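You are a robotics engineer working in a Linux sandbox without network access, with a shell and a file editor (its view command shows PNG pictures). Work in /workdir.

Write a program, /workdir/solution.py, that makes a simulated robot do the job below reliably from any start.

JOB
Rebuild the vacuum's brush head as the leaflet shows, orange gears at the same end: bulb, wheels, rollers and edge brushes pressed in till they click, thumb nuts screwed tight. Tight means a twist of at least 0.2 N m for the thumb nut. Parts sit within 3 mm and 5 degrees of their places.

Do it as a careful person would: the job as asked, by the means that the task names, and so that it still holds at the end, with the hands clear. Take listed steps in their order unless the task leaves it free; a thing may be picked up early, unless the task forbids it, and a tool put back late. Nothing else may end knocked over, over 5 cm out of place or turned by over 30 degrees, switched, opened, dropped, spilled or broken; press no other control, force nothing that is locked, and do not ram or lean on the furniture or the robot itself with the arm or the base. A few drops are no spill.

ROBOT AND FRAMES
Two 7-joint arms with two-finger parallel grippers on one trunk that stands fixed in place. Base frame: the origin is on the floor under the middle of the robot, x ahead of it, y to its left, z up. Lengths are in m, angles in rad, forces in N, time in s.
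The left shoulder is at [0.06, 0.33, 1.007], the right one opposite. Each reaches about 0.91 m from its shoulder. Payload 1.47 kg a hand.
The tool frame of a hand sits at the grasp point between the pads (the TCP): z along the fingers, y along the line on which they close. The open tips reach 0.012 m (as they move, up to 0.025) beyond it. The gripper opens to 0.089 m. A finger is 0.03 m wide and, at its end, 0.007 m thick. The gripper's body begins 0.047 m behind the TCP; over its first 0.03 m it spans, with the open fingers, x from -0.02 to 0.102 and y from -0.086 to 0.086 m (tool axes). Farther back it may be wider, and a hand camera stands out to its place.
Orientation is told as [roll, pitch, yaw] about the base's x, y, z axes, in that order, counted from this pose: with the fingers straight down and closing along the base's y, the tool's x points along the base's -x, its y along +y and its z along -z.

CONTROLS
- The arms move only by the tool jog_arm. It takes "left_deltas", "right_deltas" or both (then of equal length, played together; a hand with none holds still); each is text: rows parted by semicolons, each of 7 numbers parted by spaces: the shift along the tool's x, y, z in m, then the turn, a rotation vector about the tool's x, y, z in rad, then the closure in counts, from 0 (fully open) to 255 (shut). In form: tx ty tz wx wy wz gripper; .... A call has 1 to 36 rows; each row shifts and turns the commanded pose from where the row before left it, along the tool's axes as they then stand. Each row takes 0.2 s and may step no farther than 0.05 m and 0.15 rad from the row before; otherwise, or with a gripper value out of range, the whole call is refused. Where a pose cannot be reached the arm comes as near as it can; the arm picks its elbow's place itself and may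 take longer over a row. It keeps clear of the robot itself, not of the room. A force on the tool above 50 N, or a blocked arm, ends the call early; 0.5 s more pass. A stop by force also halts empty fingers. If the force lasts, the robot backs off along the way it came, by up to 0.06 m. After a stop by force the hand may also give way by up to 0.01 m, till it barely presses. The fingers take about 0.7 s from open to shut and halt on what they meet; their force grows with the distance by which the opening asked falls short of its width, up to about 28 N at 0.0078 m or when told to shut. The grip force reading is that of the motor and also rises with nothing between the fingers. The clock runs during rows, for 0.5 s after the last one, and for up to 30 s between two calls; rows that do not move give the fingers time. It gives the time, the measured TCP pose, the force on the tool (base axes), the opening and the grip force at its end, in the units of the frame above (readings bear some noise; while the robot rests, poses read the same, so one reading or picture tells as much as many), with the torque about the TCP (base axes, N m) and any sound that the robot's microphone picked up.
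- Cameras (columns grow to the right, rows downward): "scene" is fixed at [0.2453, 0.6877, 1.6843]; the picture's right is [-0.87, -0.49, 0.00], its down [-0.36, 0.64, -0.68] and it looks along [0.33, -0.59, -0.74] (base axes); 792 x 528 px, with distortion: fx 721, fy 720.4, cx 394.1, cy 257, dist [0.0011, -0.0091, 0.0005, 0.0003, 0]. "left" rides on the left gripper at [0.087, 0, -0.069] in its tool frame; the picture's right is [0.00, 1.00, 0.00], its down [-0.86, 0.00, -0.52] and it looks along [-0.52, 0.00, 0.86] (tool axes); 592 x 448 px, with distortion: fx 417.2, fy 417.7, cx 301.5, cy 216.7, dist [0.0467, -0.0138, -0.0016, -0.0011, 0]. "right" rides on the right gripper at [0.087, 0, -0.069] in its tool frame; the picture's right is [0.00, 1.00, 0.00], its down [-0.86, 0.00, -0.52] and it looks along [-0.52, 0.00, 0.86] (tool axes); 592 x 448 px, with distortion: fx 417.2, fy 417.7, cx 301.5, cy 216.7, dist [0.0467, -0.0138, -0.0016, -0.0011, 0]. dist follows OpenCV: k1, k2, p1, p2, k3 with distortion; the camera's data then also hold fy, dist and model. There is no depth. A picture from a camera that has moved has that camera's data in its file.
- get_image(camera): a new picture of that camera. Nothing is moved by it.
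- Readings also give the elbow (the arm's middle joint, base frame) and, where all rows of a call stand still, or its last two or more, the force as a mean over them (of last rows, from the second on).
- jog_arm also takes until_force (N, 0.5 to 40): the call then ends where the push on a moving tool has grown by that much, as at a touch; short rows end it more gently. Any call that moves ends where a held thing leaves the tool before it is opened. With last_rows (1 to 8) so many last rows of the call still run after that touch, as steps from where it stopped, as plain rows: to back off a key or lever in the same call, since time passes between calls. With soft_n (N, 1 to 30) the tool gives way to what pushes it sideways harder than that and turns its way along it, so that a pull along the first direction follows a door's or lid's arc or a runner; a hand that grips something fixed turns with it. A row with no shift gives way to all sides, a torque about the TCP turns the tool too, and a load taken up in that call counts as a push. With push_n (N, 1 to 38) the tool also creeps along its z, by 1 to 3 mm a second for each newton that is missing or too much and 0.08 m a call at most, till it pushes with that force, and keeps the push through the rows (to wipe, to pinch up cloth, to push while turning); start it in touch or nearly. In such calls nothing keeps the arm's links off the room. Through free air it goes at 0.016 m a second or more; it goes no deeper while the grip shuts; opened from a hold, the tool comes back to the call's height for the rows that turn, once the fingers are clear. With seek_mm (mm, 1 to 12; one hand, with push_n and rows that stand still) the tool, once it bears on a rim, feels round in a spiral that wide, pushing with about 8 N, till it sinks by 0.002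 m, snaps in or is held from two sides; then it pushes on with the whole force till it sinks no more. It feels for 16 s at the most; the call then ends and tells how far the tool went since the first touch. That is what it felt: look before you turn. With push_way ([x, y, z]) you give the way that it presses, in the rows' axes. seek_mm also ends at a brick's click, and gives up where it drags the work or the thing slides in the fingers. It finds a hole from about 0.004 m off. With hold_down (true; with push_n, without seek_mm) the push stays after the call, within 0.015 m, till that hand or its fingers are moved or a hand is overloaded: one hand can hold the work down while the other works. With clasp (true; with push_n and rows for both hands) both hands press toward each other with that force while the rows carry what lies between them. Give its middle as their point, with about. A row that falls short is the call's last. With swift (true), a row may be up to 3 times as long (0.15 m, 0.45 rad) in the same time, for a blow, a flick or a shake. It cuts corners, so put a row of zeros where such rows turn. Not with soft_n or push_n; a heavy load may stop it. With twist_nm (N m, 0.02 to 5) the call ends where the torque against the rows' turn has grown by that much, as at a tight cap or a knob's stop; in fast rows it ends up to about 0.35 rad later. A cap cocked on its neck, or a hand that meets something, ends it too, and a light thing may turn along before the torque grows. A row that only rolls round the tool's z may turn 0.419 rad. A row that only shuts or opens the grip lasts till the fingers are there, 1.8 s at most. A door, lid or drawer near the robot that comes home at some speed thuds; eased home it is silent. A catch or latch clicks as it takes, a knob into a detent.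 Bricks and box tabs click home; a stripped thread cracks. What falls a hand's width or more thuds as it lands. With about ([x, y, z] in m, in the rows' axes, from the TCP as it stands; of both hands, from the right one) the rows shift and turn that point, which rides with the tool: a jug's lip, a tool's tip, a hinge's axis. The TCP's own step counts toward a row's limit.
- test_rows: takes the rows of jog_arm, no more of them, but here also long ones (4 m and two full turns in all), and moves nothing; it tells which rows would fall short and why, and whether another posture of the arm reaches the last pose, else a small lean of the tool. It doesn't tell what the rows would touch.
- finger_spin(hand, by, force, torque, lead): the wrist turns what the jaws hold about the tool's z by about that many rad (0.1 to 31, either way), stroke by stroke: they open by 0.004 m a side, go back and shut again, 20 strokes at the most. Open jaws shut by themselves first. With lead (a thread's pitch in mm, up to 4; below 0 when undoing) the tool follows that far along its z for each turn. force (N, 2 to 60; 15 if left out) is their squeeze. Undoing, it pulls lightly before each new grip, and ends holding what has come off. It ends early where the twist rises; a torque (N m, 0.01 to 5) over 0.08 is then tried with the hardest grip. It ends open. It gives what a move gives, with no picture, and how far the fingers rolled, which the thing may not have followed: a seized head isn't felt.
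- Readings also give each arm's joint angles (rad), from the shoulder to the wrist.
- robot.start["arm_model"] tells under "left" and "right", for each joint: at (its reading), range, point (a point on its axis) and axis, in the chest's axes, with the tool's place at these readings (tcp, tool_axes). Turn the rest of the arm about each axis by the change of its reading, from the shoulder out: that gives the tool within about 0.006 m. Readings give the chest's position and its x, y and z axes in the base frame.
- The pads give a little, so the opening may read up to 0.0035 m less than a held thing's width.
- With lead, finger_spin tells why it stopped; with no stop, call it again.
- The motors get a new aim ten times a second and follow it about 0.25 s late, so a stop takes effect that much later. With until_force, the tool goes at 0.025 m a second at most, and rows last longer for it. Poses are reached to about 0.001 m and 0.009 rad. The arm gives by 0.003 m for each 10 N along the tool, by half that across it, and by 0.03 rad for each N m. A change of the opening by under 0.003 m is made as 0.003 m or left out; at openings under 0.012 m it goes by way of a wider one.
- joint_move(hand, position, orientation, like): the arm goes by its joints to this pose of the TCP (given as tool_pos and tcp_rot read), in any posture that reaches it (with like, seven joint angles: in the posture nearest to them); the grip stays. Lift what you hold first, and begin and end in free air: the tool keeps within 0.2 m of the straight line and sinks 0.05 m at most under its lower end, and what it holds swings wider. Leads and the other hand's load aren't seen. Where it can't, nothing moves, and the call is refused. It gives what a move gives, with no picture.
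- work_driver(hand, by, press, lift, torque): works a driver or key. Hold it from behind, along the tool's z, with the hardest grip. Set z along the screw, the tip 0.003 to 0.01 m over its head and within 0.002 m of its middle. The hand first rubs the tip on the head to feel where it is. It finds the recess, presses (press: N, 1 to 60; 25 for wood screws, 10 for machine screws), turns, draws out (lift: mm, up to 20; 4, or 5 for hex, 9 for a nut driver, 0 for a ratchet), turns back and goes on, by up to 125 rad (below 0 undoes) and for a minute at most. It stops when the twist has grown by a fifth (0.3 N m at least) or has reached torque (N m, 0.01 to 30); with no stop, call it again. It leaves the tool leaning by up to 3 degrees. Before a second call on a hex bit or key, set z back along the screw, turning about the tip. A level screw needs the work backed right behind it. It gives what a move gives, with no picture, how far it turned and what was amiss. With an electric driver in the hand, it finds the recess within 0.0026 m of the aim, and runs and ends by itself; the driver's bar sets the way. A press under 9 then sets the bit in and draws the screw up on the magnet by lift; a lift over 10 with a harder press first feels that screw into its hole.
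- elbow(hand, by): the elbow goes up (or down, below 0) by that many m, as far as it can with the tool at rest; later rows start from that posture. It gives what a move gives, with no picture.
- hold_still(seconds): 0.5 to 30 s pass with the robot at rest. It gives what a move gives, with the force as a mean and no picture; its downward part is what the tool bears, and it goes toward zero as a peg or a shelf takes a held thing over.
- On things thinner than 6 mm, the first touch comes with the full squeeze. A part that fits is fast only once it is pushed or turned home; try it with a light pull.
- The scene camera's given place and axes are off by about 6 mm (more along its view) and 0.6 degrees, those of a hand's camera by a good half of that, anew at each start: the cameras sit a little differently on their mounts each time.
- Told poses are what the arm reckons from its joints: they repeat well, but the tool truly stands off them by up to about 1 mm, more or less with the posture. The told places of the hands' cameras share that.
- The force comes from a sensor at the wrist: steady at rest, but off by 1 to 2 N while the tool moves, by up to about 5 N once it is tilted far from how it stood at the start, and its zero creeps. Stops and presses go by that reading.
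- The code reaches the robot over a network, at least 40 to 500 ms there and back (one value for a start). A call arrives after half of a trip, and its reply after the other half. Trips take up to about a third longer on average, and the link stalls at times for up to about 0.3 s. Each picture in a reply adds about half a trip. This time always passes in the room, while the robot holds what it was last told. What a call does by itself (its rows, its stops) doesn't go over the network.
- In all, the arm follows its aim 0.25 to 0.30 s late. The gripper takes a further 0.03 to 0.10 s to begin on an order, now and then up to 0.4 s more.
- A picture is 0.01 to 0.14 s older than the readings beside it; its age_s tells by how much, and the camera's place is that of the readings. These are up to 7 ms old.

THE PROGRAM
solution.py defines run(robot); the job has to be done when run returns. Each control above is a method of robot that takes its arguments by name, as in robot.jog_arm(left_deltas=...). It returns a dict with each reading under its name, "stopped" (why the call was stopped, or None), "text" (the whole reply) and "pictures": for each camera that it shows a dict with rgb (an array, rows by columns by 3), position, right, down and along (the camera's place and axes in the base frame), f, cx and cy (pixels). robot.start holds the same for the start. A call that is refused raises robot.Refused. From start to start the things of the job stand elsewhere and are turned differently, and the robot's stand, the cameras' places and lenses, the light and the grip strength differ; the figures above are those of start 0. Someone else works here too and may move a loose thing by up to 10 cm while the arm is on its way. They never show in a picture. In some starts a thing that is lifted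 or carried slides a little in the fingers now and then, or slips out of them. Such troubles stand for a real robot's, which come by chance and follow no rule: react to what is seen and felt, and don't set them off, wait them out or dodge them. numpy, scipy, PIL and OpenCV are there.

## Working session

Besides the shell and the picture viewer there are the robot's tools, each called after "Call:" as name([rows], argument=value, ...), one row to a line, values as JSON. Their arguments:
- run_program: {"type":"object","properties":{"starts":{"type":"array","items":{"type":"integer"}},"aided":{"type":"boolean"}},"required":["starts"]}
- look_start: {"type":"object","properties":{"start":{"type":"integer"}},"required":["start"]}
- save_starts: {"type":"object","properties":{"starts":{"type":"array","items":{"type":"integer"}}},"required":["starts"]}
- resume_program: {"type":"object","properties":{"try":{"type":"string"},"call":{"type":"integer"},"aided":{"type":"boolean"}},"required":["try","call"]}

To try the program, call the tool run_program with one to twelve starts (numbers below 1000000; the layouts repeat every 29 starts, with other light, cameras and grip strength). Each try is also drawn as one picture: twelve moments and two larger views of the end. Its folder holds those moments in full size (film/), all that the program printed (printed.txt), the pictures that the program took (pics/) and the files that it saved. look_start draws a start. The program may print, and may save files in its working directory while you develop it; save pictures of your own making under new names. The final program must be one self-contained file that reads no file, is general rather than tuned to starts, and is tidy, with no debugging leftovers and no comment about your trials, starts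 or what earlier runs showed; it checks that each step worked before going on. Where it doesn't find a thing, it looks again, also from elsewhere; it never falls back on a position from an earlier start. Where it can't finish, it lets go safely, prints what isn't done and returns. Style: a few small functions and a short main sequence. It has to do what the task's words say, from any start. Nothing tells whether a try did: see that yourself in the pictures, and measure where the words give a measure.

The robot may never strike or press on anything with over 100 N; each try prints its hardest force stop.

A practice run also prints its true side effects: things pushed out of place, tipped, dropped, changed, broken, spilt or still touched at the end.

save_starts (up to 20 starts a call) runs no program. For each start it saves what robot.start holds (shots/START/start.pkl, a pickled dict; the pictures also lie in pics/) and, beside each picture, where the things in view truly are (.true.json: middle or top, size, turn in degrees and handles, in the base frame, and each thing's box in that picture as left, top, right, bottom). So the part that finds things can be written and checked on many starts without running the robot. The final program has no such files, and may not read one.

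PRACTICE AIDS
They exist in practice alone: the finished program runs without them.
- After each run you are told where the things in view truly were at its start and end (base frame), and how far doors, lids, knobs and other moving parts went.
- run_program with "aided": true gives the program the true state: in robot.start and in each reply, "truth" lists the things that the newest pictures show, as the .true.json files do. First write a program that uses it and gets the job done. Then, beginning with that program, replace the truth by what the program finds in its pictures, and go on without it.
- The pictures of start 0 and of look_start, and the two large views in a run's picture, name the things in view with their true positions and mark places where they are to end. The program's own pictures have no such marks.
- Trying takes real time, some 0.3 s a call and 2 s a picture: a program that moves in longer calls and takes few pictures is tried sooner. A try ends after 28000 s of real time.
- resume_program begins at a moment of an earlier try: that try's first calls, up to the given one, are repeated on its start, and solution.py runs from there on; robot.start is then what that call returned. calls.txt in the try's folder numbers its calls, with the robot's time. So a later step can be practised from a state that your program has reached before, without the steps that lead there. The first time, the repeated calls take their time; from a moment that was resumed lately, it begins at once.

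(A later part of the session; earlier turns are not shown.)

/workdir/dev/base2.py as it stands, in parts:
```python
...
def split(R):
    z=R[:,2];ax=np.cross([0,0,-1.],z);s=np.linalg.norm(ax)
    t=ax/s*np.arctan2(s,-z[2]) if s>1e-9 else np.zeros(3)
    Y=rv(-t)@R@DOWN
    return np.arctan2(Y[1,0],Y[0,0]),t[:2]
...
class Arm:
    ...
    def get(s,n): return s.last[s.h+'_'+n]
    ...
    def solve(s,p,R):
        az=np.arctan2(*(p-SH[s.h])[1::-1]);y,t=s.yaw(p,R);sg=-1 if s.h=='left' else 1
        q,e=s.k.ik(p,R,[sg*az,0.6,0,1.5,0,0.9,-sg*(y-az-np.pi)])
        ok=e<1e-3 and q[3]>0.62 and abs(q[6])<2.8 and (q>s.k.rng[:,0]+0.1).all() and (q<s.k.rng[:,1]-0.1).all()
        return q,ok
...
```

View /workdir/view/a.png

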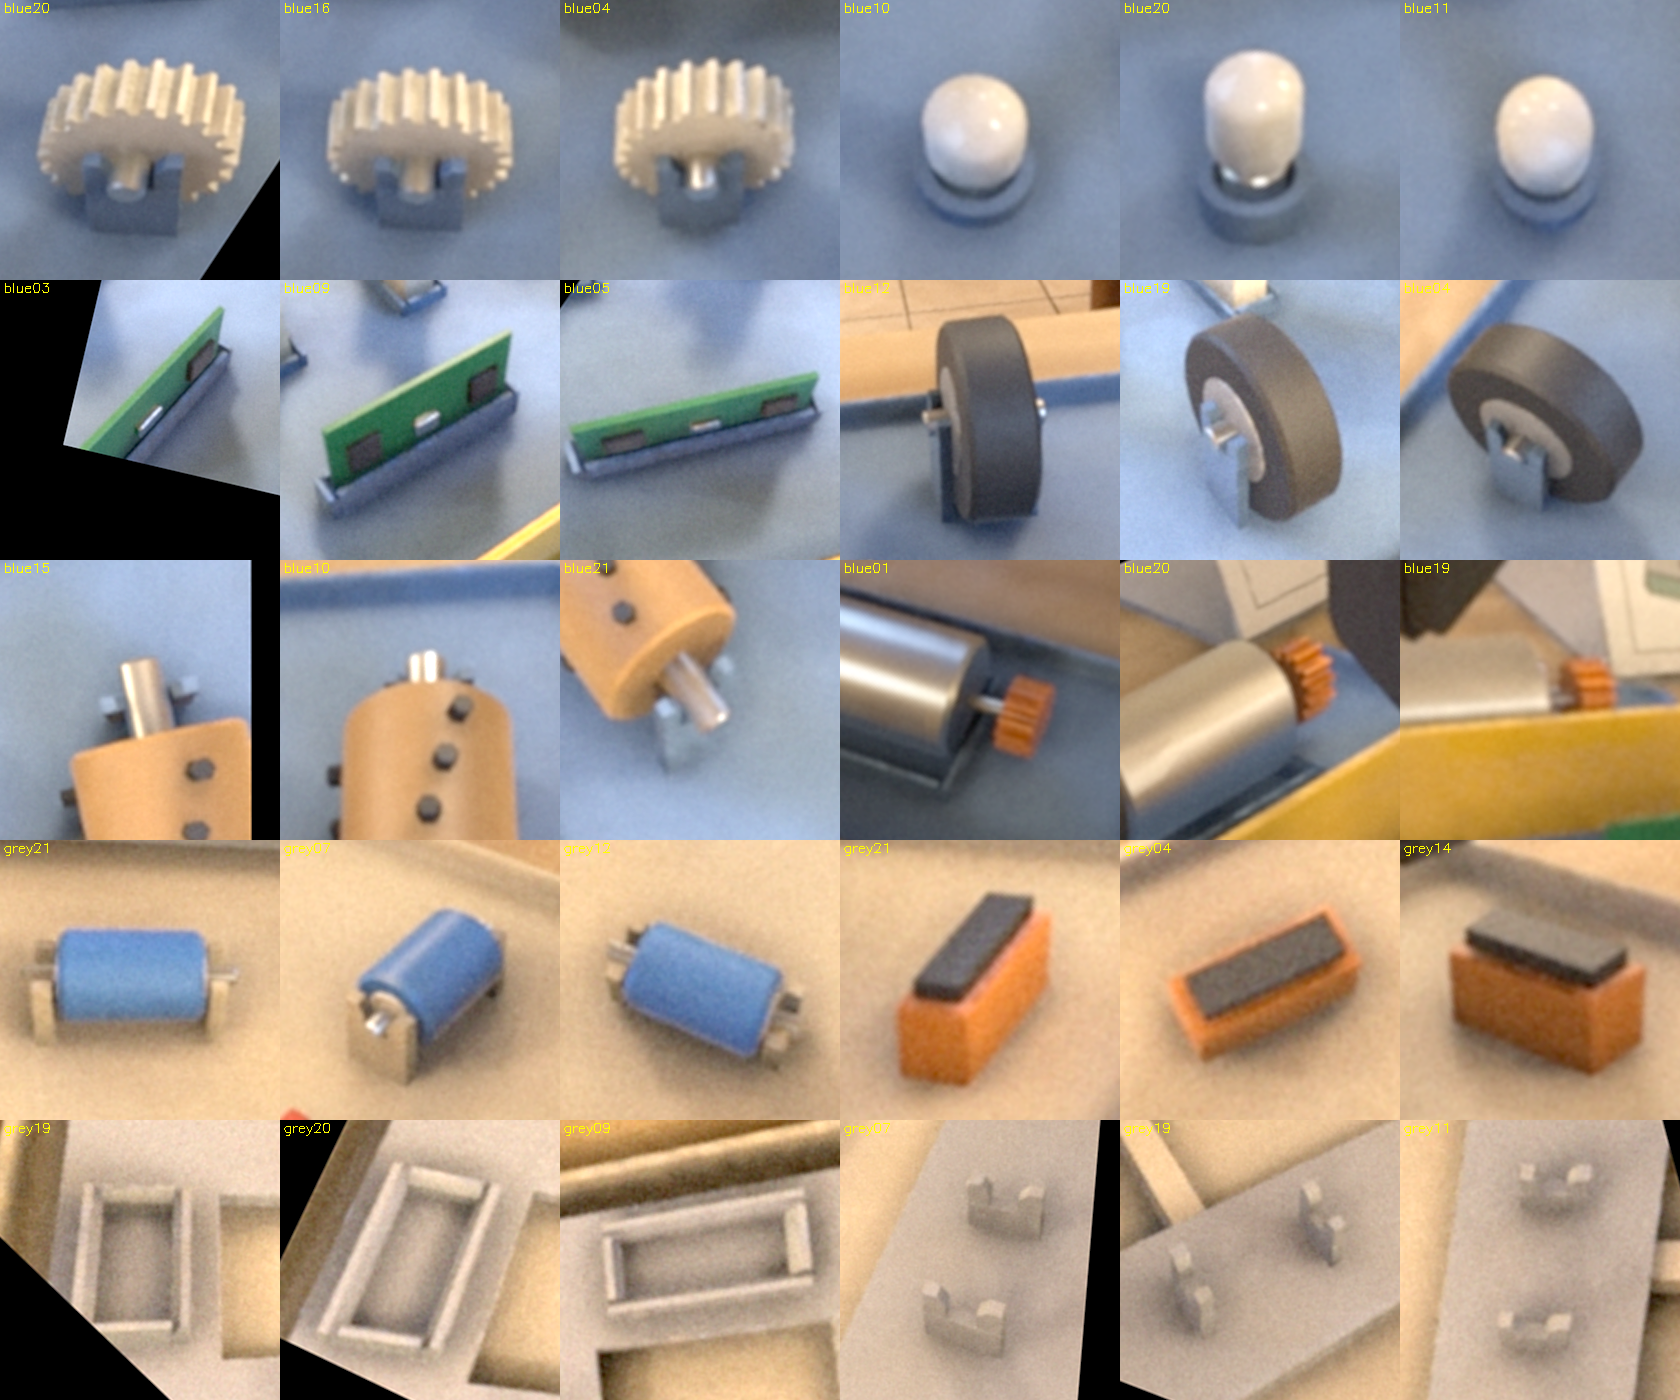

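```bash
cd /workdir; mkdir -p src; cat > src/a_geom.py <<'E'
import itertools

import cv2
import numpy as np
from scipy.spatial.transform import Rotation

MM = 1e-3
TABLE = 0.75                                 # height of the table top
DOWN = np.diag([-1.0, 1.0, -1.0, 1.0])       # a hand with its fingers straight down
X, Y, Z = range(3)


class Trouble(Exception):
    """A step did not work out."""


# ---------------------------------------------------------------- poses (4 x 4, metres)

def shift(x=0.0, y=0.0, z=0.0):
    pose = np.eye(4)
    pose[:3, 3] = x, y, z
    return pose


def turn(x=0.0, y=0.0, z=0.0):
    pose = np.eye(4)
    pose[:3, :3] = cv2.Rodrigues(np.array([x, y, z], float))[0]
    return pose


def at(x=0.0, y=0.0, z=0.0, yaw=0.0):
    """A pose from millimetres and degrees."""
    return shift(x * MM, y * MM, z * MM) @ turn(z=np.radians(yaw))


def nudge(step):
    return shift(*step[:3]) @ turn(*step[3:])


def steps(pose):
    return np.r_[pose[:3, 3], Rotation.from_matrix(pose[:3, :3]).as_rotvec()]


def inv(pose):
    return np.linalg.inv(pose)


def carry(pose, points):
    return np.asarray(points) @ pose[:3, :3].T + pose[:3, 3]


def yaw_of(pose):
    return np.arctan2(pose[1, 0], pose[0, 0])


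def wrap(angle):
    return (angle + np.pi) % (2 * np.pi) - np.pi


def unit(vectors):
    return vectors / np.maximum(np.linalg.norm(vectors, axis=-1, keepdims=True), 1e-12)


# ---------------------------------------------------------------- shapes (given in mm)

def box(x, y, z):
    """A box from three ranges; a single number means that far to either side."""
    return [("box", np.array([(-r, r) if np.isscalar(r) else sorted(r) for r in (x, y, z)]).T * MM)]


def rod(axis, span, radius, centre=(0, 0, 0), rims=True):
    span = (-span, span) if np.isscalar(span) else span
    middle = np.array(centre, float)
    middle[axis] = np.mean(span)
    return [("rod", (axis, middle * MM, radius * MM, np.ptp(span) / 2 * MM, rims))]


def ball(centre, radius):
    return [("ball", (np.array(centre) * MM, radius * MM))]


def pocket(x, y, half_x, half_y, z, wall):
    """Four walls round an opening."""
    return [solid for s in (-1, 1) for solid in
            box((x + s * half_x, x + s * (half_x + wall)), (y - half_y - wall, y + half_y + wall), z)
            + box((x - half_x, x + half_x), (y + s * half_y, y + s * (half_y + wall)), z)]


def forks(x, y, apart, half_y, notch, z):
    """Two notched plates for an axle; z is their foot, the notch's floor and their top."""
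    return [solid for px in (x - apart, x + apart) for solid in
            box((px - 1.5, px + 1.5), (y - half_y, y + half_y), z[:2])
            + box((px - 1.5, px + 1.5), (y - half_y, y - notch), z[1:])
            + box((px - 1.5, px + 1.5), (y + notch, y + half_y), z[1:])]


def spread(length, pitch):
    count = max(int(length / pitch + 0.637), 1)
    return (np.arange(count) + 0.5) / count


class Shape:
    """Boxes, rods and balls: gives points on their outlines and tells what they hide."""

    def __init__(self, solids, pitch=2.0):
        self.pitch = pitch * MM
        self.boxes = np.array([s for kind, s in solids if kind == "box"]).reshape(-1, 2, 3)
        self.rods = [s for kind, s in solids if kind == "rod"]
        self.balls = [s for kind, s in solids if kind == "ball"]
        edges = [np.zeros((0, 6))] + [self.box_edges(*b) for b in self.boxes]
        self.edges = np.vstack(edges + [self.rod_rims(*r[:4]) for r in self.rods if r[4]])

    def box_edges(self, low, high):
        edges = []
        for axis, a, b in itertools.product(range(3), (low, high), (low, high)):
            along = low[axis] + spread(high[axis] - low[axis], self.pitch) * (high[axis] - low[axis])
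            edge = np.zeros((len(along), 6))
            edge[:, axis], edge[:, axis + 3] = along, 1
            edge[:, (axis + 1) % 3], edge[:, (axis + 2) % 3] = a[(axis + 1) % 3], b[(axis + 2) % 3]
            sides = np.delete(np.eye(3), axis, 0) * 0.05 * MM
            filled = sum(self.holds(edge[:, :3] + s @ sides) * 1 for s in np.array([[1, 1], [1, -1], [-1, 1], [-1, -1]]))
            edges.append(edge[filled % 2 == 1])         # seams within a flat face don't show
        return np.vstack(edges)

    def holds(self, points):
        return ((points[:, None] > self.boxes[:, 0]) & (points[:, None] < self.boxes[:, 1])).all(2).any(1)

    def circle(self, middle, radius, u, v):
        angle = 2 * np.pi * spread(max(2 * np.pi * radius, 8 * self.pitch), self.pitch)[:, None]
        return np.c_[middle + radius * (np.cos(angle) * u + np.sin(angle) * v), np.cos(angle) * v - np.sin(angle) * u]

    def rod_rims(self, axis, middle, radius, half):
        along, u, v = np.roll(np.eye(3), -axis, 0)
        return np.vstack([self.circle(middle + s * half * along, radius, u, v) for s in (-1, 1)])

    def outline(self, eye):
        """Rows of point and tangent on all edges, with the silhouettes seen from eye."""
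        lines = [self.edges]
        for axis, middle, radius, half, _ in self.rods:
            along = np.eye(3)[axis]
            out = (eye - middle) * (1 - along)
            cos = min(radius / max(np.linalg.norm(out), 1e-9), 1)
            line = middle + (2 * spread(2 * half, self.pitch)[:, None] - 1) * half * along
            for side in (-1, 1):
                normal = cos * unit(out) + side * np.sqrt(1 - cos ** 2) * np.cross(along, unit(out))
                lines.append(np.c_[line + radius * normal, np.tile(along, (len(line), 1))])
        for middle, radius in self.balls:
            sight = unit(eye - middle)
            u = unit(np.cross(sight, [0.6, 0.8, 0]))
            lines.append(self.circle(middle, radius, u, np.cross(sight, u)))
        return np.vstack(lines)

    def hides(self, points, eye):
        """Which of the points lie behind the shape, seen from eye."""
        skin, ray = 0.1 * MM, eye - points + 1e-9

        def slab(low, high, start, way):
            a, b = (low - start) / way, (high - start) / way
            return np.minimum(a, b), np.maximum(a, b)

        def round_span(start, way, radius):
            a, b = (way * way).sum(1), (start * way).sum(1)
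            gap = b * b - a * ((start * start).sum(1) - radius ** 2)
            root = np.sqrt(np.abs(gap)) * np.sign(gap)
            return (-b - root) / a, (-b + root) / a

        enter, leave = slab(self.boxes[:, 0] + skin, self.boxes[:, 1] - skin, points[:, None], ray[:, None])
        hidden = (np.maximum(enter.max(2), 0) < np.minimum(leave.min(2), 1)).any(1)
        for axis, middle, radius, half, _ in self.rods:
            across, start = 1 - np.eye(3)[axis], points - middle
            a, b = round_span(start * across, ray * across, radius - skin)
            c, d = slab(skin - half, half - skin, start[:, axis], ray[:, axis])
            hidden |= np.maximum(np.maximum(a, c), 0) < np.minimum(np.minimum(b, d), 1)
        for middle, radius in self.balls:
            a, b = round_span(points - middle, ray, radius - skin)
            hidden |= np.maximum(a, 0) < b
        return hidden
E
cat > src/c_view.py <<'E'


# ---------------------------------------------------------------- pictures and model fitting

MOUNT = np.array([[0, -0.856, -0.517, 0.0867],       # a hand's camera in its tool frame
                  [1, 0, 0, 0],
                  [0, -0.517, 0.856, -0.0692],
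                  [0, 0, 0, 1.0]])


def tip_reach(opening):
    """How far the finger tips stand beyond the TCP."""
    return np.interp(opening, [0, 0.02, 0.04, 0.06, 0.075, 0.089], [0.025, 0.0249, 0.0237, 0.0209, 0.0173, 0.012])


def fingers(opening):
    """The fingers in the tool frame, a little enlarged."""
    inner, tip = opening / 2 / MM, tip_reach(opening) / MM
    return Shape([solid for s in (-1, 1) for solid in
                  box(11, (s * (inner - 1), s * (inner + 8)), (tip - 6, tip + 1))
                  + box(17, (s * (inner - 1), s * (inner + 8)), (tip - 20, tip - 6))
                  + box(17, (s * (inner - 1), s * (inner + 15)), (tip - 40, tip - 17))
                  + box(21, (s * (inner - 1), s * (inner + 32)), (tip - 80, tip - 35))], pitch=100)


class View:
    """A picture with its camera's lens and pose, and the hand that is in the way."""

    def __init__(self, picture, camera, tool=None, opening=None):
        self.rgb = picture["rgb"]
        self.focal = np.array([picture["f"], picture.get("fy", picture["f"])])
        self.centre = np.array([picture["cx"], picture["cy"]])
        self.dist = np.array(picture.get("dist", np.zeros(5)), float)
        self.camera, self.tool = camera, tool
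        self.hand = [] if tool is None else [(fingers(opening), tool)]
        tones = np.log(cv2.GaussianBlur(self.rgb.astype(np.float32), (0, 0), 0.8) + 12)
        grey = tones.mean(2, keepdims=True)
        self.tones = np.dstack([grey, cv2.GaussianBlur(tones - grey, (0, 0), 0.7) * 1.3])

    def pixels(self, points):
        """Where points, given in the camera's frame, are in the picture."""
        x, y = (points[:, :2] / np.maximum(points[:, 2:], 1e-3)).clip(-1.2, 1.2).T
        (k1, k2, p1, p2, k3), r = self.dist, x * x + y * y
        radial = 1 + r * (k1 + r * (k2 + r * k3))
        return self.centre + self.focal * np.c_[x * radial + 2 * p1 * x * y + p2 * (r + 2 * x * x),
                                                y * radial + 2 * p2 * x * y + p1 * (r + 2 * y * y)]

    def inside(self, pixels, border=4):
        return ((pixels > border) & (pixels < np.array(self.rgb.shape[1::-1]) - 1 - border)).all(1)

    def unhidden(self, points, others):
        seen = np.ones(len(points), bool)
        for shape, pose in list(others) + self.hand:
            back = inv(pose)
            seen[seen] = ~shape.hides(carry(back, points[seen]), (back @ self.camera)[:3, 3])
        return seen

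    def outline(self, shape, pose, others=()):
        """The visible outline points of a shape (in its own frame), and their normals in the picture."""
        local = inv(self.camera) @ pose
        lines = shape.outline(inv(local)[:3, 3])
        points = carry(local, lines[:, :3])
        pixels = self.pixels(points)
        way = self.pixels(carry(local, lines[:, :3] + lines[:, 3:] * MM)) - pixels
        keep = self.inside(pixels) & (np.linalg.norm(way, axis=1) * points[:, 2] > 0.3 * MM * self.focal[0])
        keep[keep] = self.unhidden(carry(pose, lines[keep, :3]), [(shape, pose), *others])
        return lines[keep, :3], unit(way[keep, ::-1] * [1, -1])

    def contrast(self, pixels, normals, offsets):
        """The strength of an edge across each normal, at these offsets from each pixel."""
        def tones(out, aside):
            where = (pixels + aside * normals[:, ::-1] * [1, -1])[:, None] + (offsets + out)[:, None] * normals[:, None]
            return cv2.remap(self.tones, where.astype(np.float32), None, cv2.INTER_LINEAR, None, cv2.BORDER_REPLICATE)
        return np.linalg.norm(sum(tones(0.7, aside) - tones(-0.7, aside) for aside in (-1.5, 0, 1.5)), axis=2) / 4.2

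    def nearest_edges(self, pixels, normals, reach):
        """The offset to the likeliest edge along each normal, and how clear that edge is (0 to 1)."""
        offsets = np.arange(-reach - 0.5, reach + 0.6, 0.5)
        contrast = self.contrast(pixels, normals, offsets)
        before, middle, after = contrast[:, :-2], contrast[:, 1:-1], contrast[:, 2:]
        clear = (middle >= before) * (middle > after) * middle ** 2 / (middle ** 2 + 0.05 ** 2)
        best = np.arange(len(pixels)), (clear * np.exp(-(offsets[1:-1] / reach) ** 2)).argmax(1)
        bend = np.maximum(2 * middle - before - after, 1e-9)[best]
        return offsets[1:-1][best[1]] + (0.25 * (after - before)[best] / bend).clip(-0.5, 0.5), clear[best]
E
cat > dev/models0.py <<'E'
def shell_(p):
    s=box(p['sx'],p['sy'],(0,p['floor']))
    H=(p['floor'],p['top']);w=p['wall']
    s+=box(p['sx'],(p['sy']-w,p['sy']),H)
    for g in(-1,1):
        s+=box((g*(p['sx']-w),g*p['sx']),p['sy'],H)
        s+=box((g*p['gate'],g*p['sx']),(-p['sy'],-p['sy']+w),H)
        s+=box((g*p['gate'],g*p['chx']),(p['chy']-w,p['chy']),H)+box((g*(p['chx']-w),g*p['chx']),(-p['sy'],p['chy']),H)
        s+=box((g*p['sx'],g*144),p['by'],(p['b0'],p['b1']))
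        s+=pocket(g*p['bx'],p['bY'],p['bhx'],p['bhy'],(p['floor'],p['btop']),p['pw'])
        s+=forks(g*p['wx'],p['wy'],p['wa'],p['wh'],p['wn'],(p['floor'],p['wz1'],p['wz2']))
        s+=rod(Z,(p['floor'],p['boss']),p['bossr'],(g*p['stx'],p['sty'],0))+rod(Z,(p['boss'],p['stud']),p['studr'],(g*p['stx'],p['sty'],0))
    s+=pocket(p['mx'],p['my'],p['mhx'],p['mhy'],(p['floor'],p['mtop']),p['pw'])
    s+=box((p['cx']-p['chx2'],p['cx']+p['chx2']),(p['cy']-p['chy2'],p['cy']+p['chy2']),(p['floor'],p['ctop']))
    s+=rod(Z,(p['floor'],p['ltop']),p['lr'],(p['lx'],p['ly'],0))
    s+=forks(p['ix'],p['iy'],p['ia'],p['ih'],p['in'],(p['floor'],p['iz1'],p['iz2']))
    return s
SHELL0=dict(sx=140,sy=95,floor=3.5,top=43.5,wall=3,gate=47,chx=55,chy=-85,by=85,b0=5,b1=20,bx=119,bY=-32,bhx=7.5,bhy=14.5,btop=19,pw=2.3,wx=115,wy=67.5,wa=9.5,wh=7.5,wn=3.5,wz1=38,wz2=47,
 boss=43.5,bossr=6.5,stx=50,sty=73,stud=59.5,studr=2.8,mx=50,my=26,mhx=36,mhy=19.5,mtop=18,cx=-50,cy=30,chx2=33.5,chy2=4.2,ctop=14,lx=0,ly=-68,lr=9,ltop=13,ix=101.5,iy=-1.5,ia=8,ih=7.5,iz1=22,iz2=31);SHELL0['in']=3.5
def plate_(p):
    T=(0,p['t']);s=box(p['sx'],(-95,p['w0']),T)+box(p['sx'],(p['w1'],p['cy']),T)+box(p['cx'],(p['cy'],p['hy']-p['hh']),T)+box(p['cx'],(p['hy']+p['hh'],p['sy']),T)+box(p['hx']-p['hh'],(p['cy'],p['sy']),T)
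    for g in(-1,1):
        s+=box((g*p['wx'],g*p['sx']),(-95,p['cy']),T)+box((g*(p['hx']+p['hh']),g*p['cx']),(p['cy'],p['sy']),T)
        s+=pocket(g*p['bx'],p['by'],p['bhx'],p['bhy'],(p['t'],p['btop']),p['pw'])
        s+=forks(g*p['rx'],p['ry'],p['ra'],p['rh'],p['rn'],(p['t'],p['rz1'],p['rz2']))
    s+=pocket(0,p['qy'],p['qhx'],p['qhy'],(p['t'],p['qtop']),p['pw'])
    return s
PLATE0=dict(t=3,sx=140,sy=95,w0=-55,w1=-11.5,cy=41,cx=97,hx=50,hy=73,hh=3.6,wx=111,bx=127,by=-33,bhx=7.2,bhy=16.2,btop=13,pw=2.3,rx=75,ry=-75,ra=15,rh=6.5,rn=3,rz1=10,rz2=17,qy=3,qhx=61,qhy=3,qtop=14)
def tray_(p):
    return pocket(0,0,p['hx']-p['w'],p['hy']-p['w'],(0,p['top']),p['w'])+box(p['hx'],p['hy'],(0,4))
BLUE0=dict(hx=125,hy=165,w=3.5,top=10);GREY0=dict(hx=150,hy=161,w=3.5,top=10)
PARTS0={
 'board':(lambda p:box(p['hx'],p['hy'],p['hz']),dict(hx=30,hy=0.9,hz=19)),
 'lens':(lambda p:box(p['hx'],p['hy'],p['hz']),dict(hx=51.5,hy=1.5,hz=20)),
 'squeegee':(lambda p:box(p['hx'],p['hy'],p['hz']),dict(hx=60,hy=2,hz=10.5)),
 'block':(lambda p:box(p['hx'],p['hy'],(-20,p['nz']))+box(p['hx'],(p['n'],p['hy']),(p['nz'],20))+box(p['hx'],(-p['n'],-p['hy']),(p['nz'],20)),dict(hx=6,hy=13,nz=9,n=5)),
 'bulb':(lambda p:rod(Z,(p['z0'],16-p['r']),p['r'],rims=False)+ball((0,0,16-p['r']),p['r'])+ball((0,0,p['z0']),p['r'])+rod(Z,(-16,-5),p['b']),dict(z0=1,r=7,b=4.5)),
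 'idler':(lambda p:rod(X,p['h'],p['r'])+rod(X,p['ah'],p['ar']),dict(h=5,r=14.3,ah=12,ar=2.5)),
 'wheel':(lambda p:rod(X,p['h'],p['r'])+rod(X,p['ah'],p['ar'])+rod(X,p['h']+0.4,p['hr']),dict(h=7,r=23,ah=13,ar=2.5,hr=12)),
 'roller':(lambda p:rod(X,p['h'],p['r'])+rod(X,p['ah'],p['ar']),dict(h=12.5,r=8.3,ah=18,ar=2)),
 'motor':(lambda p:rod(X,(-35,p['cap']),p['r']+0.2)+rod(X,(p['cap'],p['e']),p['r'])+rod(X,(p['e'],p['g0']),2)+rod(X,(p['g0'],p['g1']),p['gr']),dict(cap=-27,r=18,e=35,g0=46,g1=57,gr=10)),
 'roll':(lambda p:rod(X,(p['b0'],p['g0']),p['r'])+rod(X,(p['g0'],p['g1']),p['gr'])+rod(X,123.5,p['ar']),dict(b0=-108,g0=98,g1=110,r=17,gr=17.5,ar=4)),
 'nut':(lambda p:rod(Z,p['h'],p['r'])+rod(Z,(p['h']-0.1,p['h']+.05),p['hr']),dict(h=6.2,r=12.8,hr=3)),
 'brush':(lambda p:box(p['hx'],p['hy'],(-9.5,p['z']))+box(p['bx'],p['by'],(p['z'],9.5)),dict(hx=6,hy=15,z=5.5,bx=4,by=13)),
}
E
cat > dev/modelfit.py <<'E'
import sys,glob,pickle,copy
exec(open('src/a_geom.py').read());exec(open('src/c_view.py').read());exec(open('dev/models0.py').read())
np.set_printoptions(precision=2,suppress=True,linewidth=200)
def tool_of(read,h):
    T=np.eye(4);T[:3,:3]=Rotation.from_euler('xyz',read[h+'_tcp_rot']).as_matrix();T=T@DOWN;T[:3,3]=read[h+'_tool_pos'];return T
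def load(f,mounts):
    d=pickle.load(open(f,'rb'));h=d.get('hand','left');T=tool_of(d['read'],h)
    v=View(d['pic'],T@mounts[h],T,d['read'][h+'_gripper_width']);v.h=h;v.name=f.split('/')[-1][:-4];return v
def overlay(v,items,sc=2):
    im=v.rgb.astype(np.float32);im=(255*(im/np.percentile(im,99.5)).clip(0,1)**0.7).astype(np.uint8)
    im=cv2.resize(im[...,::-1],None,fx=sc,fy=sc,interpolation=cv2.INTER_CUBIC)
    for i,(s,P) in enumerate(items):
        pts,n=v.outline(s,P,items[:i]+items[i+1:])
        for u in (v.pixels(carry(inv(v.camera)@P,pts))+0.5)*sc-0.5: cv2.circle(im,(int(u[0]*16),int(u[1]*16)),10,(255,0,255),-1,cv2.LINE_AA,4)
    return im
E
cat > dev/mf1.py <<'E'
exec(open('dev/modelfit.py').read())
SC=np.r_[[MM]*3,[1e-3]*3]
M0={'left':np.array([3.7,-4,0.6,1.2,1.9,12.2]),'right':np.array([1.26,1.29,-1.74,.43,-2.26,.64])}
def B(x,y,z,yaw): return at(x*1e3,y*1e3,z*1e3,yaw)
G=dict(shell=(shell_,dict(SHELL0)),plate=(plate_,dict(PLATE0)),blue=(tray_,dict(BLUE0)),grey=(tray_,dict(GREY0)),**{k:(f,dict(p)) for k,(f,p) in PARTS0.items()})
O=[('shell','shl',B(.6985,-.0445,.75,-89.4)),('shell','shr',B(.6985,-.0445,.75,-89.4)),('blue','blue',B(.703,.252,.75,-88)),('grey','grey',B(.69,-.38,.75,-90)),('plate','grey',B(.748,-.38,.762,-90)),
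('board','blue',B(.716,.18,.773,-88)),('lens','blue',B(.767,.207,.774,-88)),('block','blue',B(.649,.213,.774,-88)),('block','blue',B(.651,.158,.774,-88)),('bulb','blue',B(.702,.27,.77,-88)),('idler','blue',B(.638,.273,.773,-88)),
('wheel','blue',B(.579,.246,.779,-88)),('wheel','blue',B(.581,.171,.779,-88)),('motor','blue',B(.8326,.219,.772,-88)),('roll','blue',B(.70,.337,.778,2)),
('squeegee','grey',B(.618,-.38,.7645,-90)),('roller','grey',B(.61,-.275,.766,-90)),('roller','grey',B(.61,-.485,.766,-90)),('nut','grey',B(.574,-.354,.7603,0)),('nut','grey',B(.586,-.419,.7603,0)),('brush','grey',B(.56,-.475,.7635,0))]
mounts={h:MOUNT@nudge(M0[h]*SC) for h in M0}
V=[load(f,mounts) for g in('blue','sh','grey') for f in sorted(glob.glob(f'runs/006_start0/{g}*.pkl'))]
E_=np.zeros((len(V),6))
# parameter index
idx={};n=0
def add(k,m):
    global n;idx[k]=np.arange(n,n+m);n+=m
for h in M0: add(h,6)
for i in range(len(V)): add(('v',i),6)
for i in range(len(O)): add(('o',i),6)
for g in G: add(('g',g),len(G[g][1]))
O=[list(o) for o in O];G0=copy.deepcopy({g:G[g][1] for g in G})
for it,reach in enumerate([5,4,3,2.5,2,2,2]):
    S={g:Shape(f(p),2.5) for g,(f,p) in G.items()}
    SP={g:[Shape(f({**p,k:p[k]+0.01}),2.5) for k in p] for g,(f,p) in G.items()}
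    H=np.zeros((n,n));b=np.zeros(n);st={}
    for vi,v in enumerate(V):
        v.camera=nudge_cam=v.tool@nudge(E_[vi]*SC)@mounts[v.h]
        items=[(oi,o) for oi,o in enumerate(O) if v.name.startswith(o[1])]
        for oi,(g,_,P) in items:
            pts,nr=v.outline(S[g],P,[(S[o[0]],o[2]) for oj,o in items if oj!=oi])
            if len(pts)<5: continue
            L=inv(v.camera)@P;eye=inv(L)[:3,3];uv=v.pixels(carry(L,pts))
            off,cl=v.nearest_edges(uv,nr,reach);w=cl/(1+(off/(reach*0.35))**2)**2*0.1
            st.setdefault(g,[]).append((off,cl))
            d=lambda L2,q=pts:((v.pixels(carry(L2,q))-uv)*nr).sum(1)/0.01
            I=np.eye(6)*SC*0.01
            J=[d(inv(v.camera@nudge(e))@P) for e in I]+[d(inv(v.tool@nudge(E_[vi]*SC+e)@mounts[v.h])@P) for e in I]+[d(L@nudge(e)) for e in I]
            base=S[g].outline(eye)[:,:3]
            from scipy.spatial import cKDTree
            for sp in SP[g]:
                q=sp.outline(eye)[:,:3];dd,jj=cKDTree(q).query(pts);q=np.where((dd<0.1*MM)[:,None],q[jj],pts)
                J.append(d(L,q))
            J=np.array(J).T;ii=np.r_[idx[v.h],idx[('v',vi)],idx[('o',oi)],idx[('g',g)]]
            H[np.ix_(ii,ii)]+=J.T@(J*w[:,None]);b[ii]+=J.T@(w*off)
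    pr=np.full(n,1e-3)
    for vi in range(len(V)):
        s=1/np.r_[[.25]*3,[.6]*3]**2;pr[idx[('v',vi)]]=s;b[idx[('v',vi)]]-=s*E_[vi]
    for oi,o in enumerate(O): pr[idx[('o',oi)]]=[.3,.3,.3,.01,.01,.002] if o[0] not in('shell','blue','grey','plate') else [.1,.1,1e4 if o[0]!='plate' else .1,1e3,1e3,.01]
    for g in G:
        pr[idx[('g',g)]]=1.5;b[idx[('g',g)]]-=0.5*(np.array(list(G[g][1].values()))-list(G0[g].values()))
    x=np.linalg.solve(H+np.diag(pr),b)
    for h in M0: mounts[h]=mounts[h]@nudge(x[idx[h]]*SC)
    for vi in range(len(V)): E_[vi]+=x[idx[('v',vi)]]
    for oi,o in enumerate(O): o[2]=o[2]@nudge(x[idx[('o',oi)]]*SC)
    for g in G:
        for k,dx in zip(list(G[g][1]),x[idx[('g',g)]]): G[g][1][k]+=dx
    print(it,{g:round(float(np.average(np.abs(np.concatenate([a for a,c in s])),weights=np.concatenate([c for a,c in s]))),2) for g,s in st.items()},flush=True)
for h in M0: print(h,steps(inv(MOUNT)@mounts[h])/SC)
print('view err',E_.std(0))
for g in G: print(g,' '.join('%s=%.2f'%kv for kv in G[g][1].items()))
for g,w,P in O:
    ref=O[2][2] if w=='blue' and g!='blue' else O[3][2] if w=='grey' and g!='grey' else np.eye(4)
    s=steps(inv(ref)@P);print(g,s[:3]*1e3,np.degrees(s[3:]))
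pickle.dump((mounts,E_,O,{g:G[g][1] for g in G}),open('dev/mf1.pkl','wb'))
ims=[]
for nm in('shl07','blue09','grey10','shr11'):
    v=[v for v in V if v.name==nm][0];ims.append(overlay(v,[(S[o[0]],o[2]) for o in O if nm.startswith(o[1])],1.6))
cv2.imwrite('view/a.png',np.vstack([np.hstack(ims[:2]),np.hstack(ims[2:])]))
E
time python3 dev/mf1.py
```

```text
0 {'blue': 1.77, 'board': 1.4, 'block': 1.12, 'bulb': 1.2, 'idler': 1.5, 'wheel': 1.6, 'roll': 1.82, 'lens': 1.4, 'motor': 1.36, 'shell': 1.24, 'grey': 1.83, 'plate': 1.36, 'squeegee': 0.97, 'roller': 1.53, 'nut': 1.0, 'brush': 1.14}
1 {'blue': 1.22, 'board': 1.08, 'block': 0.82, 'bulb': 0.76, 'idler': 1.19, 'wheel': 1.05, 'roll': 1.11, 'lens': 1.12, 'motor': 1.0, 'shell': 0.93, 'grey': 1.43, 'plate': 0.92, 'squeegee': 0.59, 'roller': 1.16, 'nut': 0.46, 'brush': 0.84}
2 {'blue': 1.04, 'board': 0.8, 'block': 0.68, 'bulb': 0.62, 'idler': 1.0, 'wheel': 0.82, 'roll': 0.79, 'lens': 0.77, 'motor': 0.83, 'shell': 0.72, 'grey': 1.09, 'plate': 0.72, 'squeegee': 0.44, 'roller': 1.01, 'nut': 0.36, 'brush': 0.66}
3 {'blue': 0.94, 'board': 0.65, 'block': 0.64, 'bulb': 0.59, 'idler': 0.89, 'wheel': 0.73, 'roll': 0.68, 'lens': 0.69, 'motor': 0.71, 'shell': 0.62, 'grey': 0.9, 'plate': 0.62, 'squeegee': 0.41, 'roller': 0.9, 'nut': 0.36, 'brush': 0.63}
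4 {'blue': 0.78, 'board': 0.55, 'block': 0.57, 'bulb': 0.53, 'idler': 0.8, 'wheel': 0.67, 'roll': 0.59, 'lens': 0.59, 'motor': 0.66, 'shell': 0.55, 'grey': 0.72, 'plate': 0.54, 'squeegee': 0.4, 'roller': 0.81, 'nut': 0.34, 'brush': 0.56}
5 {'blue': 0.78, 'board': 0.55, 'block': 0.56, 'bulb': 0.53, 'idler': 0.79, 'wheel': 0.66, 'roll': 0.58, 'lens': 0.58, 'motor': 0.66, 'shell': 0.54, 'grey': 0.68, 'plate': 0.53, 'squeegee': 0.39, 'roller': 0.8, 'nut': 0.34, 'brush': 0.56}
6 {'blue': 0.78, 'board': 0.55, 'block': 0.56, 'bulb': 0.53, 'idler': 0.77, 'wheel': 0.66, 'roll': 0.58, 'lens': 0.57, 'motor': 0.67, 'shell': 0.54, 'grey': 0.65, 'plate': 0.52, 'squeegee': 0.39, 'roller': 0.79, 'nut': 0.34, 'brush': 0.56}
left [ 3.76 -3.75 -0.15  0.89  2.37 10.74]
right [ 1.13  1.16 -1.71  0.39 -1.63 -0.29]
view err [0.08 0.1  0.06 0.11 0.09 0.06]
shell sx=140.06 sy=94.93 floor=4.37 top=44.25 wall=3.07 gate=46.41 chx=55.07 chy=-84.79 by=85.07 b0=4.89 b1=19.55 bx=119.01 bY=-33.08 bhx=6.98 bhy=14.01 btop=19.87 pw=2.64 wx=115.05 wy=66.91 wa=9.47 wh=7.77 wn=3.25 wz1=39.42 wz2=48.32 boss=43.86 bossr=7.30 stx=50.00 sty=72.89 stud=58.42 studr=3.22 mx=50.08 my=25.88 mhx=36.26 mhy=19.26 mtop=17.96 cx=-49.98 cy=29.91 chx2=33.23 chy2=4.27 ctop=14.94 lx=0.04 ly=-69.08 lr=8.87 ltop=13.60 ix=101.93 iy=-1.21 ia=7.53 ih=7.70 iz1=22.02 iz2=31.65 in=3.25
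plate t=3.15 sx=140.39 sy=95.53 w0=-54.80 w1=-11.16 cy=41.29 cx=97.28 hx=50.04 hy=73.19 hh=3.23 wx=110.81 bx=127.04 by=-33.16 bhx=7.11 bhy=15.64 btop=12.20 pw=2.90 rx=75.05 ry=-74.98 ra=14.50 rh=6.36 rn=2.77 rz1=10.44 rz2=16.58 qy=3.00 qhx=60.76 qhy=2.71 qtop=13.02
blue hx=125.16 hy=164.96 w=2.44 top=10.45
grey hx=149.55 hy=161.05 w=3.73 top=10.70
board hx=29.69 hy=0.98 hz=18.07
lens hx=50.95 hy=1.70 hz=19.56
squeegee hx=59.59 hy=1.96 hz=10.47
block hx=6.12 hy=13.13 nz=10.19 n=4.80
bulb z0=0.86 r=7.28 b=4.68
idler h=5.27 r=15.13 ah=11.66 ar=2.38
wheel h=6.55 r=22.23 ah=12.68 ar=2.55 hr=12.77
roller h=11.82 r=8.20 ah=17.74 ar=1.60
motor cap=-27.31 r=18.16 e=34.53 g0=45.44 g1=55.94 gr=9.60
roll b0=-107.98 g0=97.47 g1=108.71 r=16.24 gr=16.97 ar=3.70
nut h=5.93 r=13.02 hr=2.58
brush hx=5.54 hy=14.56 z=6.03 bx=3.77 by=12.62
shell [698.67 -45.36 750.  ] [  0.   -0.  -89.3]
shell [698.88 -44.8  750.  ] [  0.     0.   -89.35]
blue [703.38 251.96 750.  ] [ -0.     0.   -87.94]
grey [ 689.07 -380.37  750.  ] [ -0.     0.   -90.01]
plate [-0.09 59.17 12.41] [ 0.    0.   -0.01]
board [72.26  9.86 23.55] [-0.45 -0.07  0.04]
lens [47.19 61.91 24.3 ] [ 0.04 -0.05  0.02]
block [ 37.23 -55.2   24.07] [ 0.04 -0.14 -0.13]
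block [ 92.3  -55.21  24.16] [ 0.   -0.23 -0.15]
bulb [-17.79  -0.22  20.22] [-0.31  0.11 -0.1 ]
idler [-22.81 -64.66  22.95] [-0.   -0.01 -0.34]
wheel [   2.26 -124.77   28.7 ] [-0.   -0.58  0.  ]
wheel [  77.18 -124.83   28.83] [ 0.   -0.11  0.12]
motor [ 38.21 128.49  21.35] [-0.   -0.22  0.04]
roll [-85.22  -0.3   27.66] [-0.07  0.07 90.01]
squeegee [ -0.15 -70.97  13.9 ] [-1.   -0.09 -0.04]
roller [-104.82  -78.44   15.68] [-0.   -0.06 -0.46]
roller [104.91 -78.63  15.45] [-0.    0.22 -0.33]
nut [ -26.16 -114.84   10.58] [ 0.16  0.07 90.01]
nut [  39.95 -102.85   10.57] [-0.06 -0.1  90.01]
brush [  94.99 -128.85   12.76] [-0.19 -0.11 89.57]
real	2m13.502s
user	2m40.882s
sys	0m1.476s
```

```bash
cd /workdir; ls -la . dev src runs
```

```text
.:
total 52
drwxr-xr-x  9 agent agent 4096 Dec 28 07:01 .
drwxr-xr-x 22 root  root  4096 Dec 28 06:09 ..
drwxr-xr-x  2 agent agent 4096 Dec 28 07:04 dev
drwxr-xr-x  2 agent agent 4096 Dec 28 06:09 pics
drwxr-xr-x  6 agent agent 4096 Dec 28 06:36 runs
drwxr-xr-x 34 agent agent 4096 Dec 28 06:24 shots
-rw-r--r--  1 agent agent 8635 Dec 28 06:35 solution.py
drwxr-xr-x  2 agent agent 4096 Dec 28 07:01 src
drwxr-xr-x  3 agent agent 4096 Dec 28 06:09 start0
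drwxr-xr-x  2 agent agent 4096 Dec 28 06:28 view

dev:
total 57636
drwxr-xr-x 2 agent agent     4096 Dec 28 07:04 .
drwxr-xr-x 9 agent agent     4096 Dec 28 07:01 ..
-rw-r--r-- 1 agent agent     3591 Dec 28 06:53 ba.py
-rw-r--r-- 1 agent agent     3555 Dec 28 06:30 base.py
-rw-r--r-- 1 agent agent     3367 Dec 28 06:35 base2.py
-rw-r--r-- 1 agent agent      665 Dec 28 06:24 cam.py
-rw-r--r-- 1 agent agent     2692 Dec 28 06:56 crop.py
-rw-r--r-- 1 agent agent     1549 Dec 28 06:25 ex1.py
-rw-r--r-- 1 agent agent     1932 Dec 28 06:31 ex2.py
-rw-r--r-- 1 agent agent     1713 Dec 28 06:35 ex3.py
-rw-r--r-- 1 agent agent      850 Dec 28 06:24 lay.py
-rw-r--r-- 1 agent agent      867 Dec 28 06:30 lay2.py
-rw-r--r-- 1 agent agent    11069 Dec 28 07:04 mf1.pkl
-rw-r--r-- 1 agent agent     4606 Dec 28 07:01 mf1.py
-rw-r--r-- 1 agent agent     1004 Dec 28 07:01 modelfit.py
-rw-r--r-- 1 agent agent     3982 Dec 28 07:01 models0.py
-rw-r--r-- 1 agent agent      709 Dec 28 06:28 mont.py
-rw-r--r-- 1 agent agent 58937286 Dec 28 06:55 views0.pkl

runs:
total 24
drwxr-xr-x 6 agent agent 4096 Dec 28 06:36 .
drwxr-xr-x 9 agent agent 4096 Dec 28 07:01 ..
drwxr-xr-x 3 agent agent 4096 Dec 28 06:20 002_start1
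drwxr-xr-x 4 agent agent 4096 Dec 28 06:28 004_start0
drwxr-xr-x 4 agent agent 4096 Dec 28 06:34 005_start0
drwxr-xr-x 4 agent agent 4096 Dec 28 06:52 006_start0

src:
total 24
drwxr-xr-x 2 agent agent 4096 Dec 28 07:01 .
drwxr-xr-x 9 agent agent 4096 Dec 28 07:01 ..
-rw-r--r-- 1 agent agent 7029 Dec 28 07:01 a_geom.py
-rw-r--r-- 1 agent agent 4651 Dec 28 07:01 c_view.py
```

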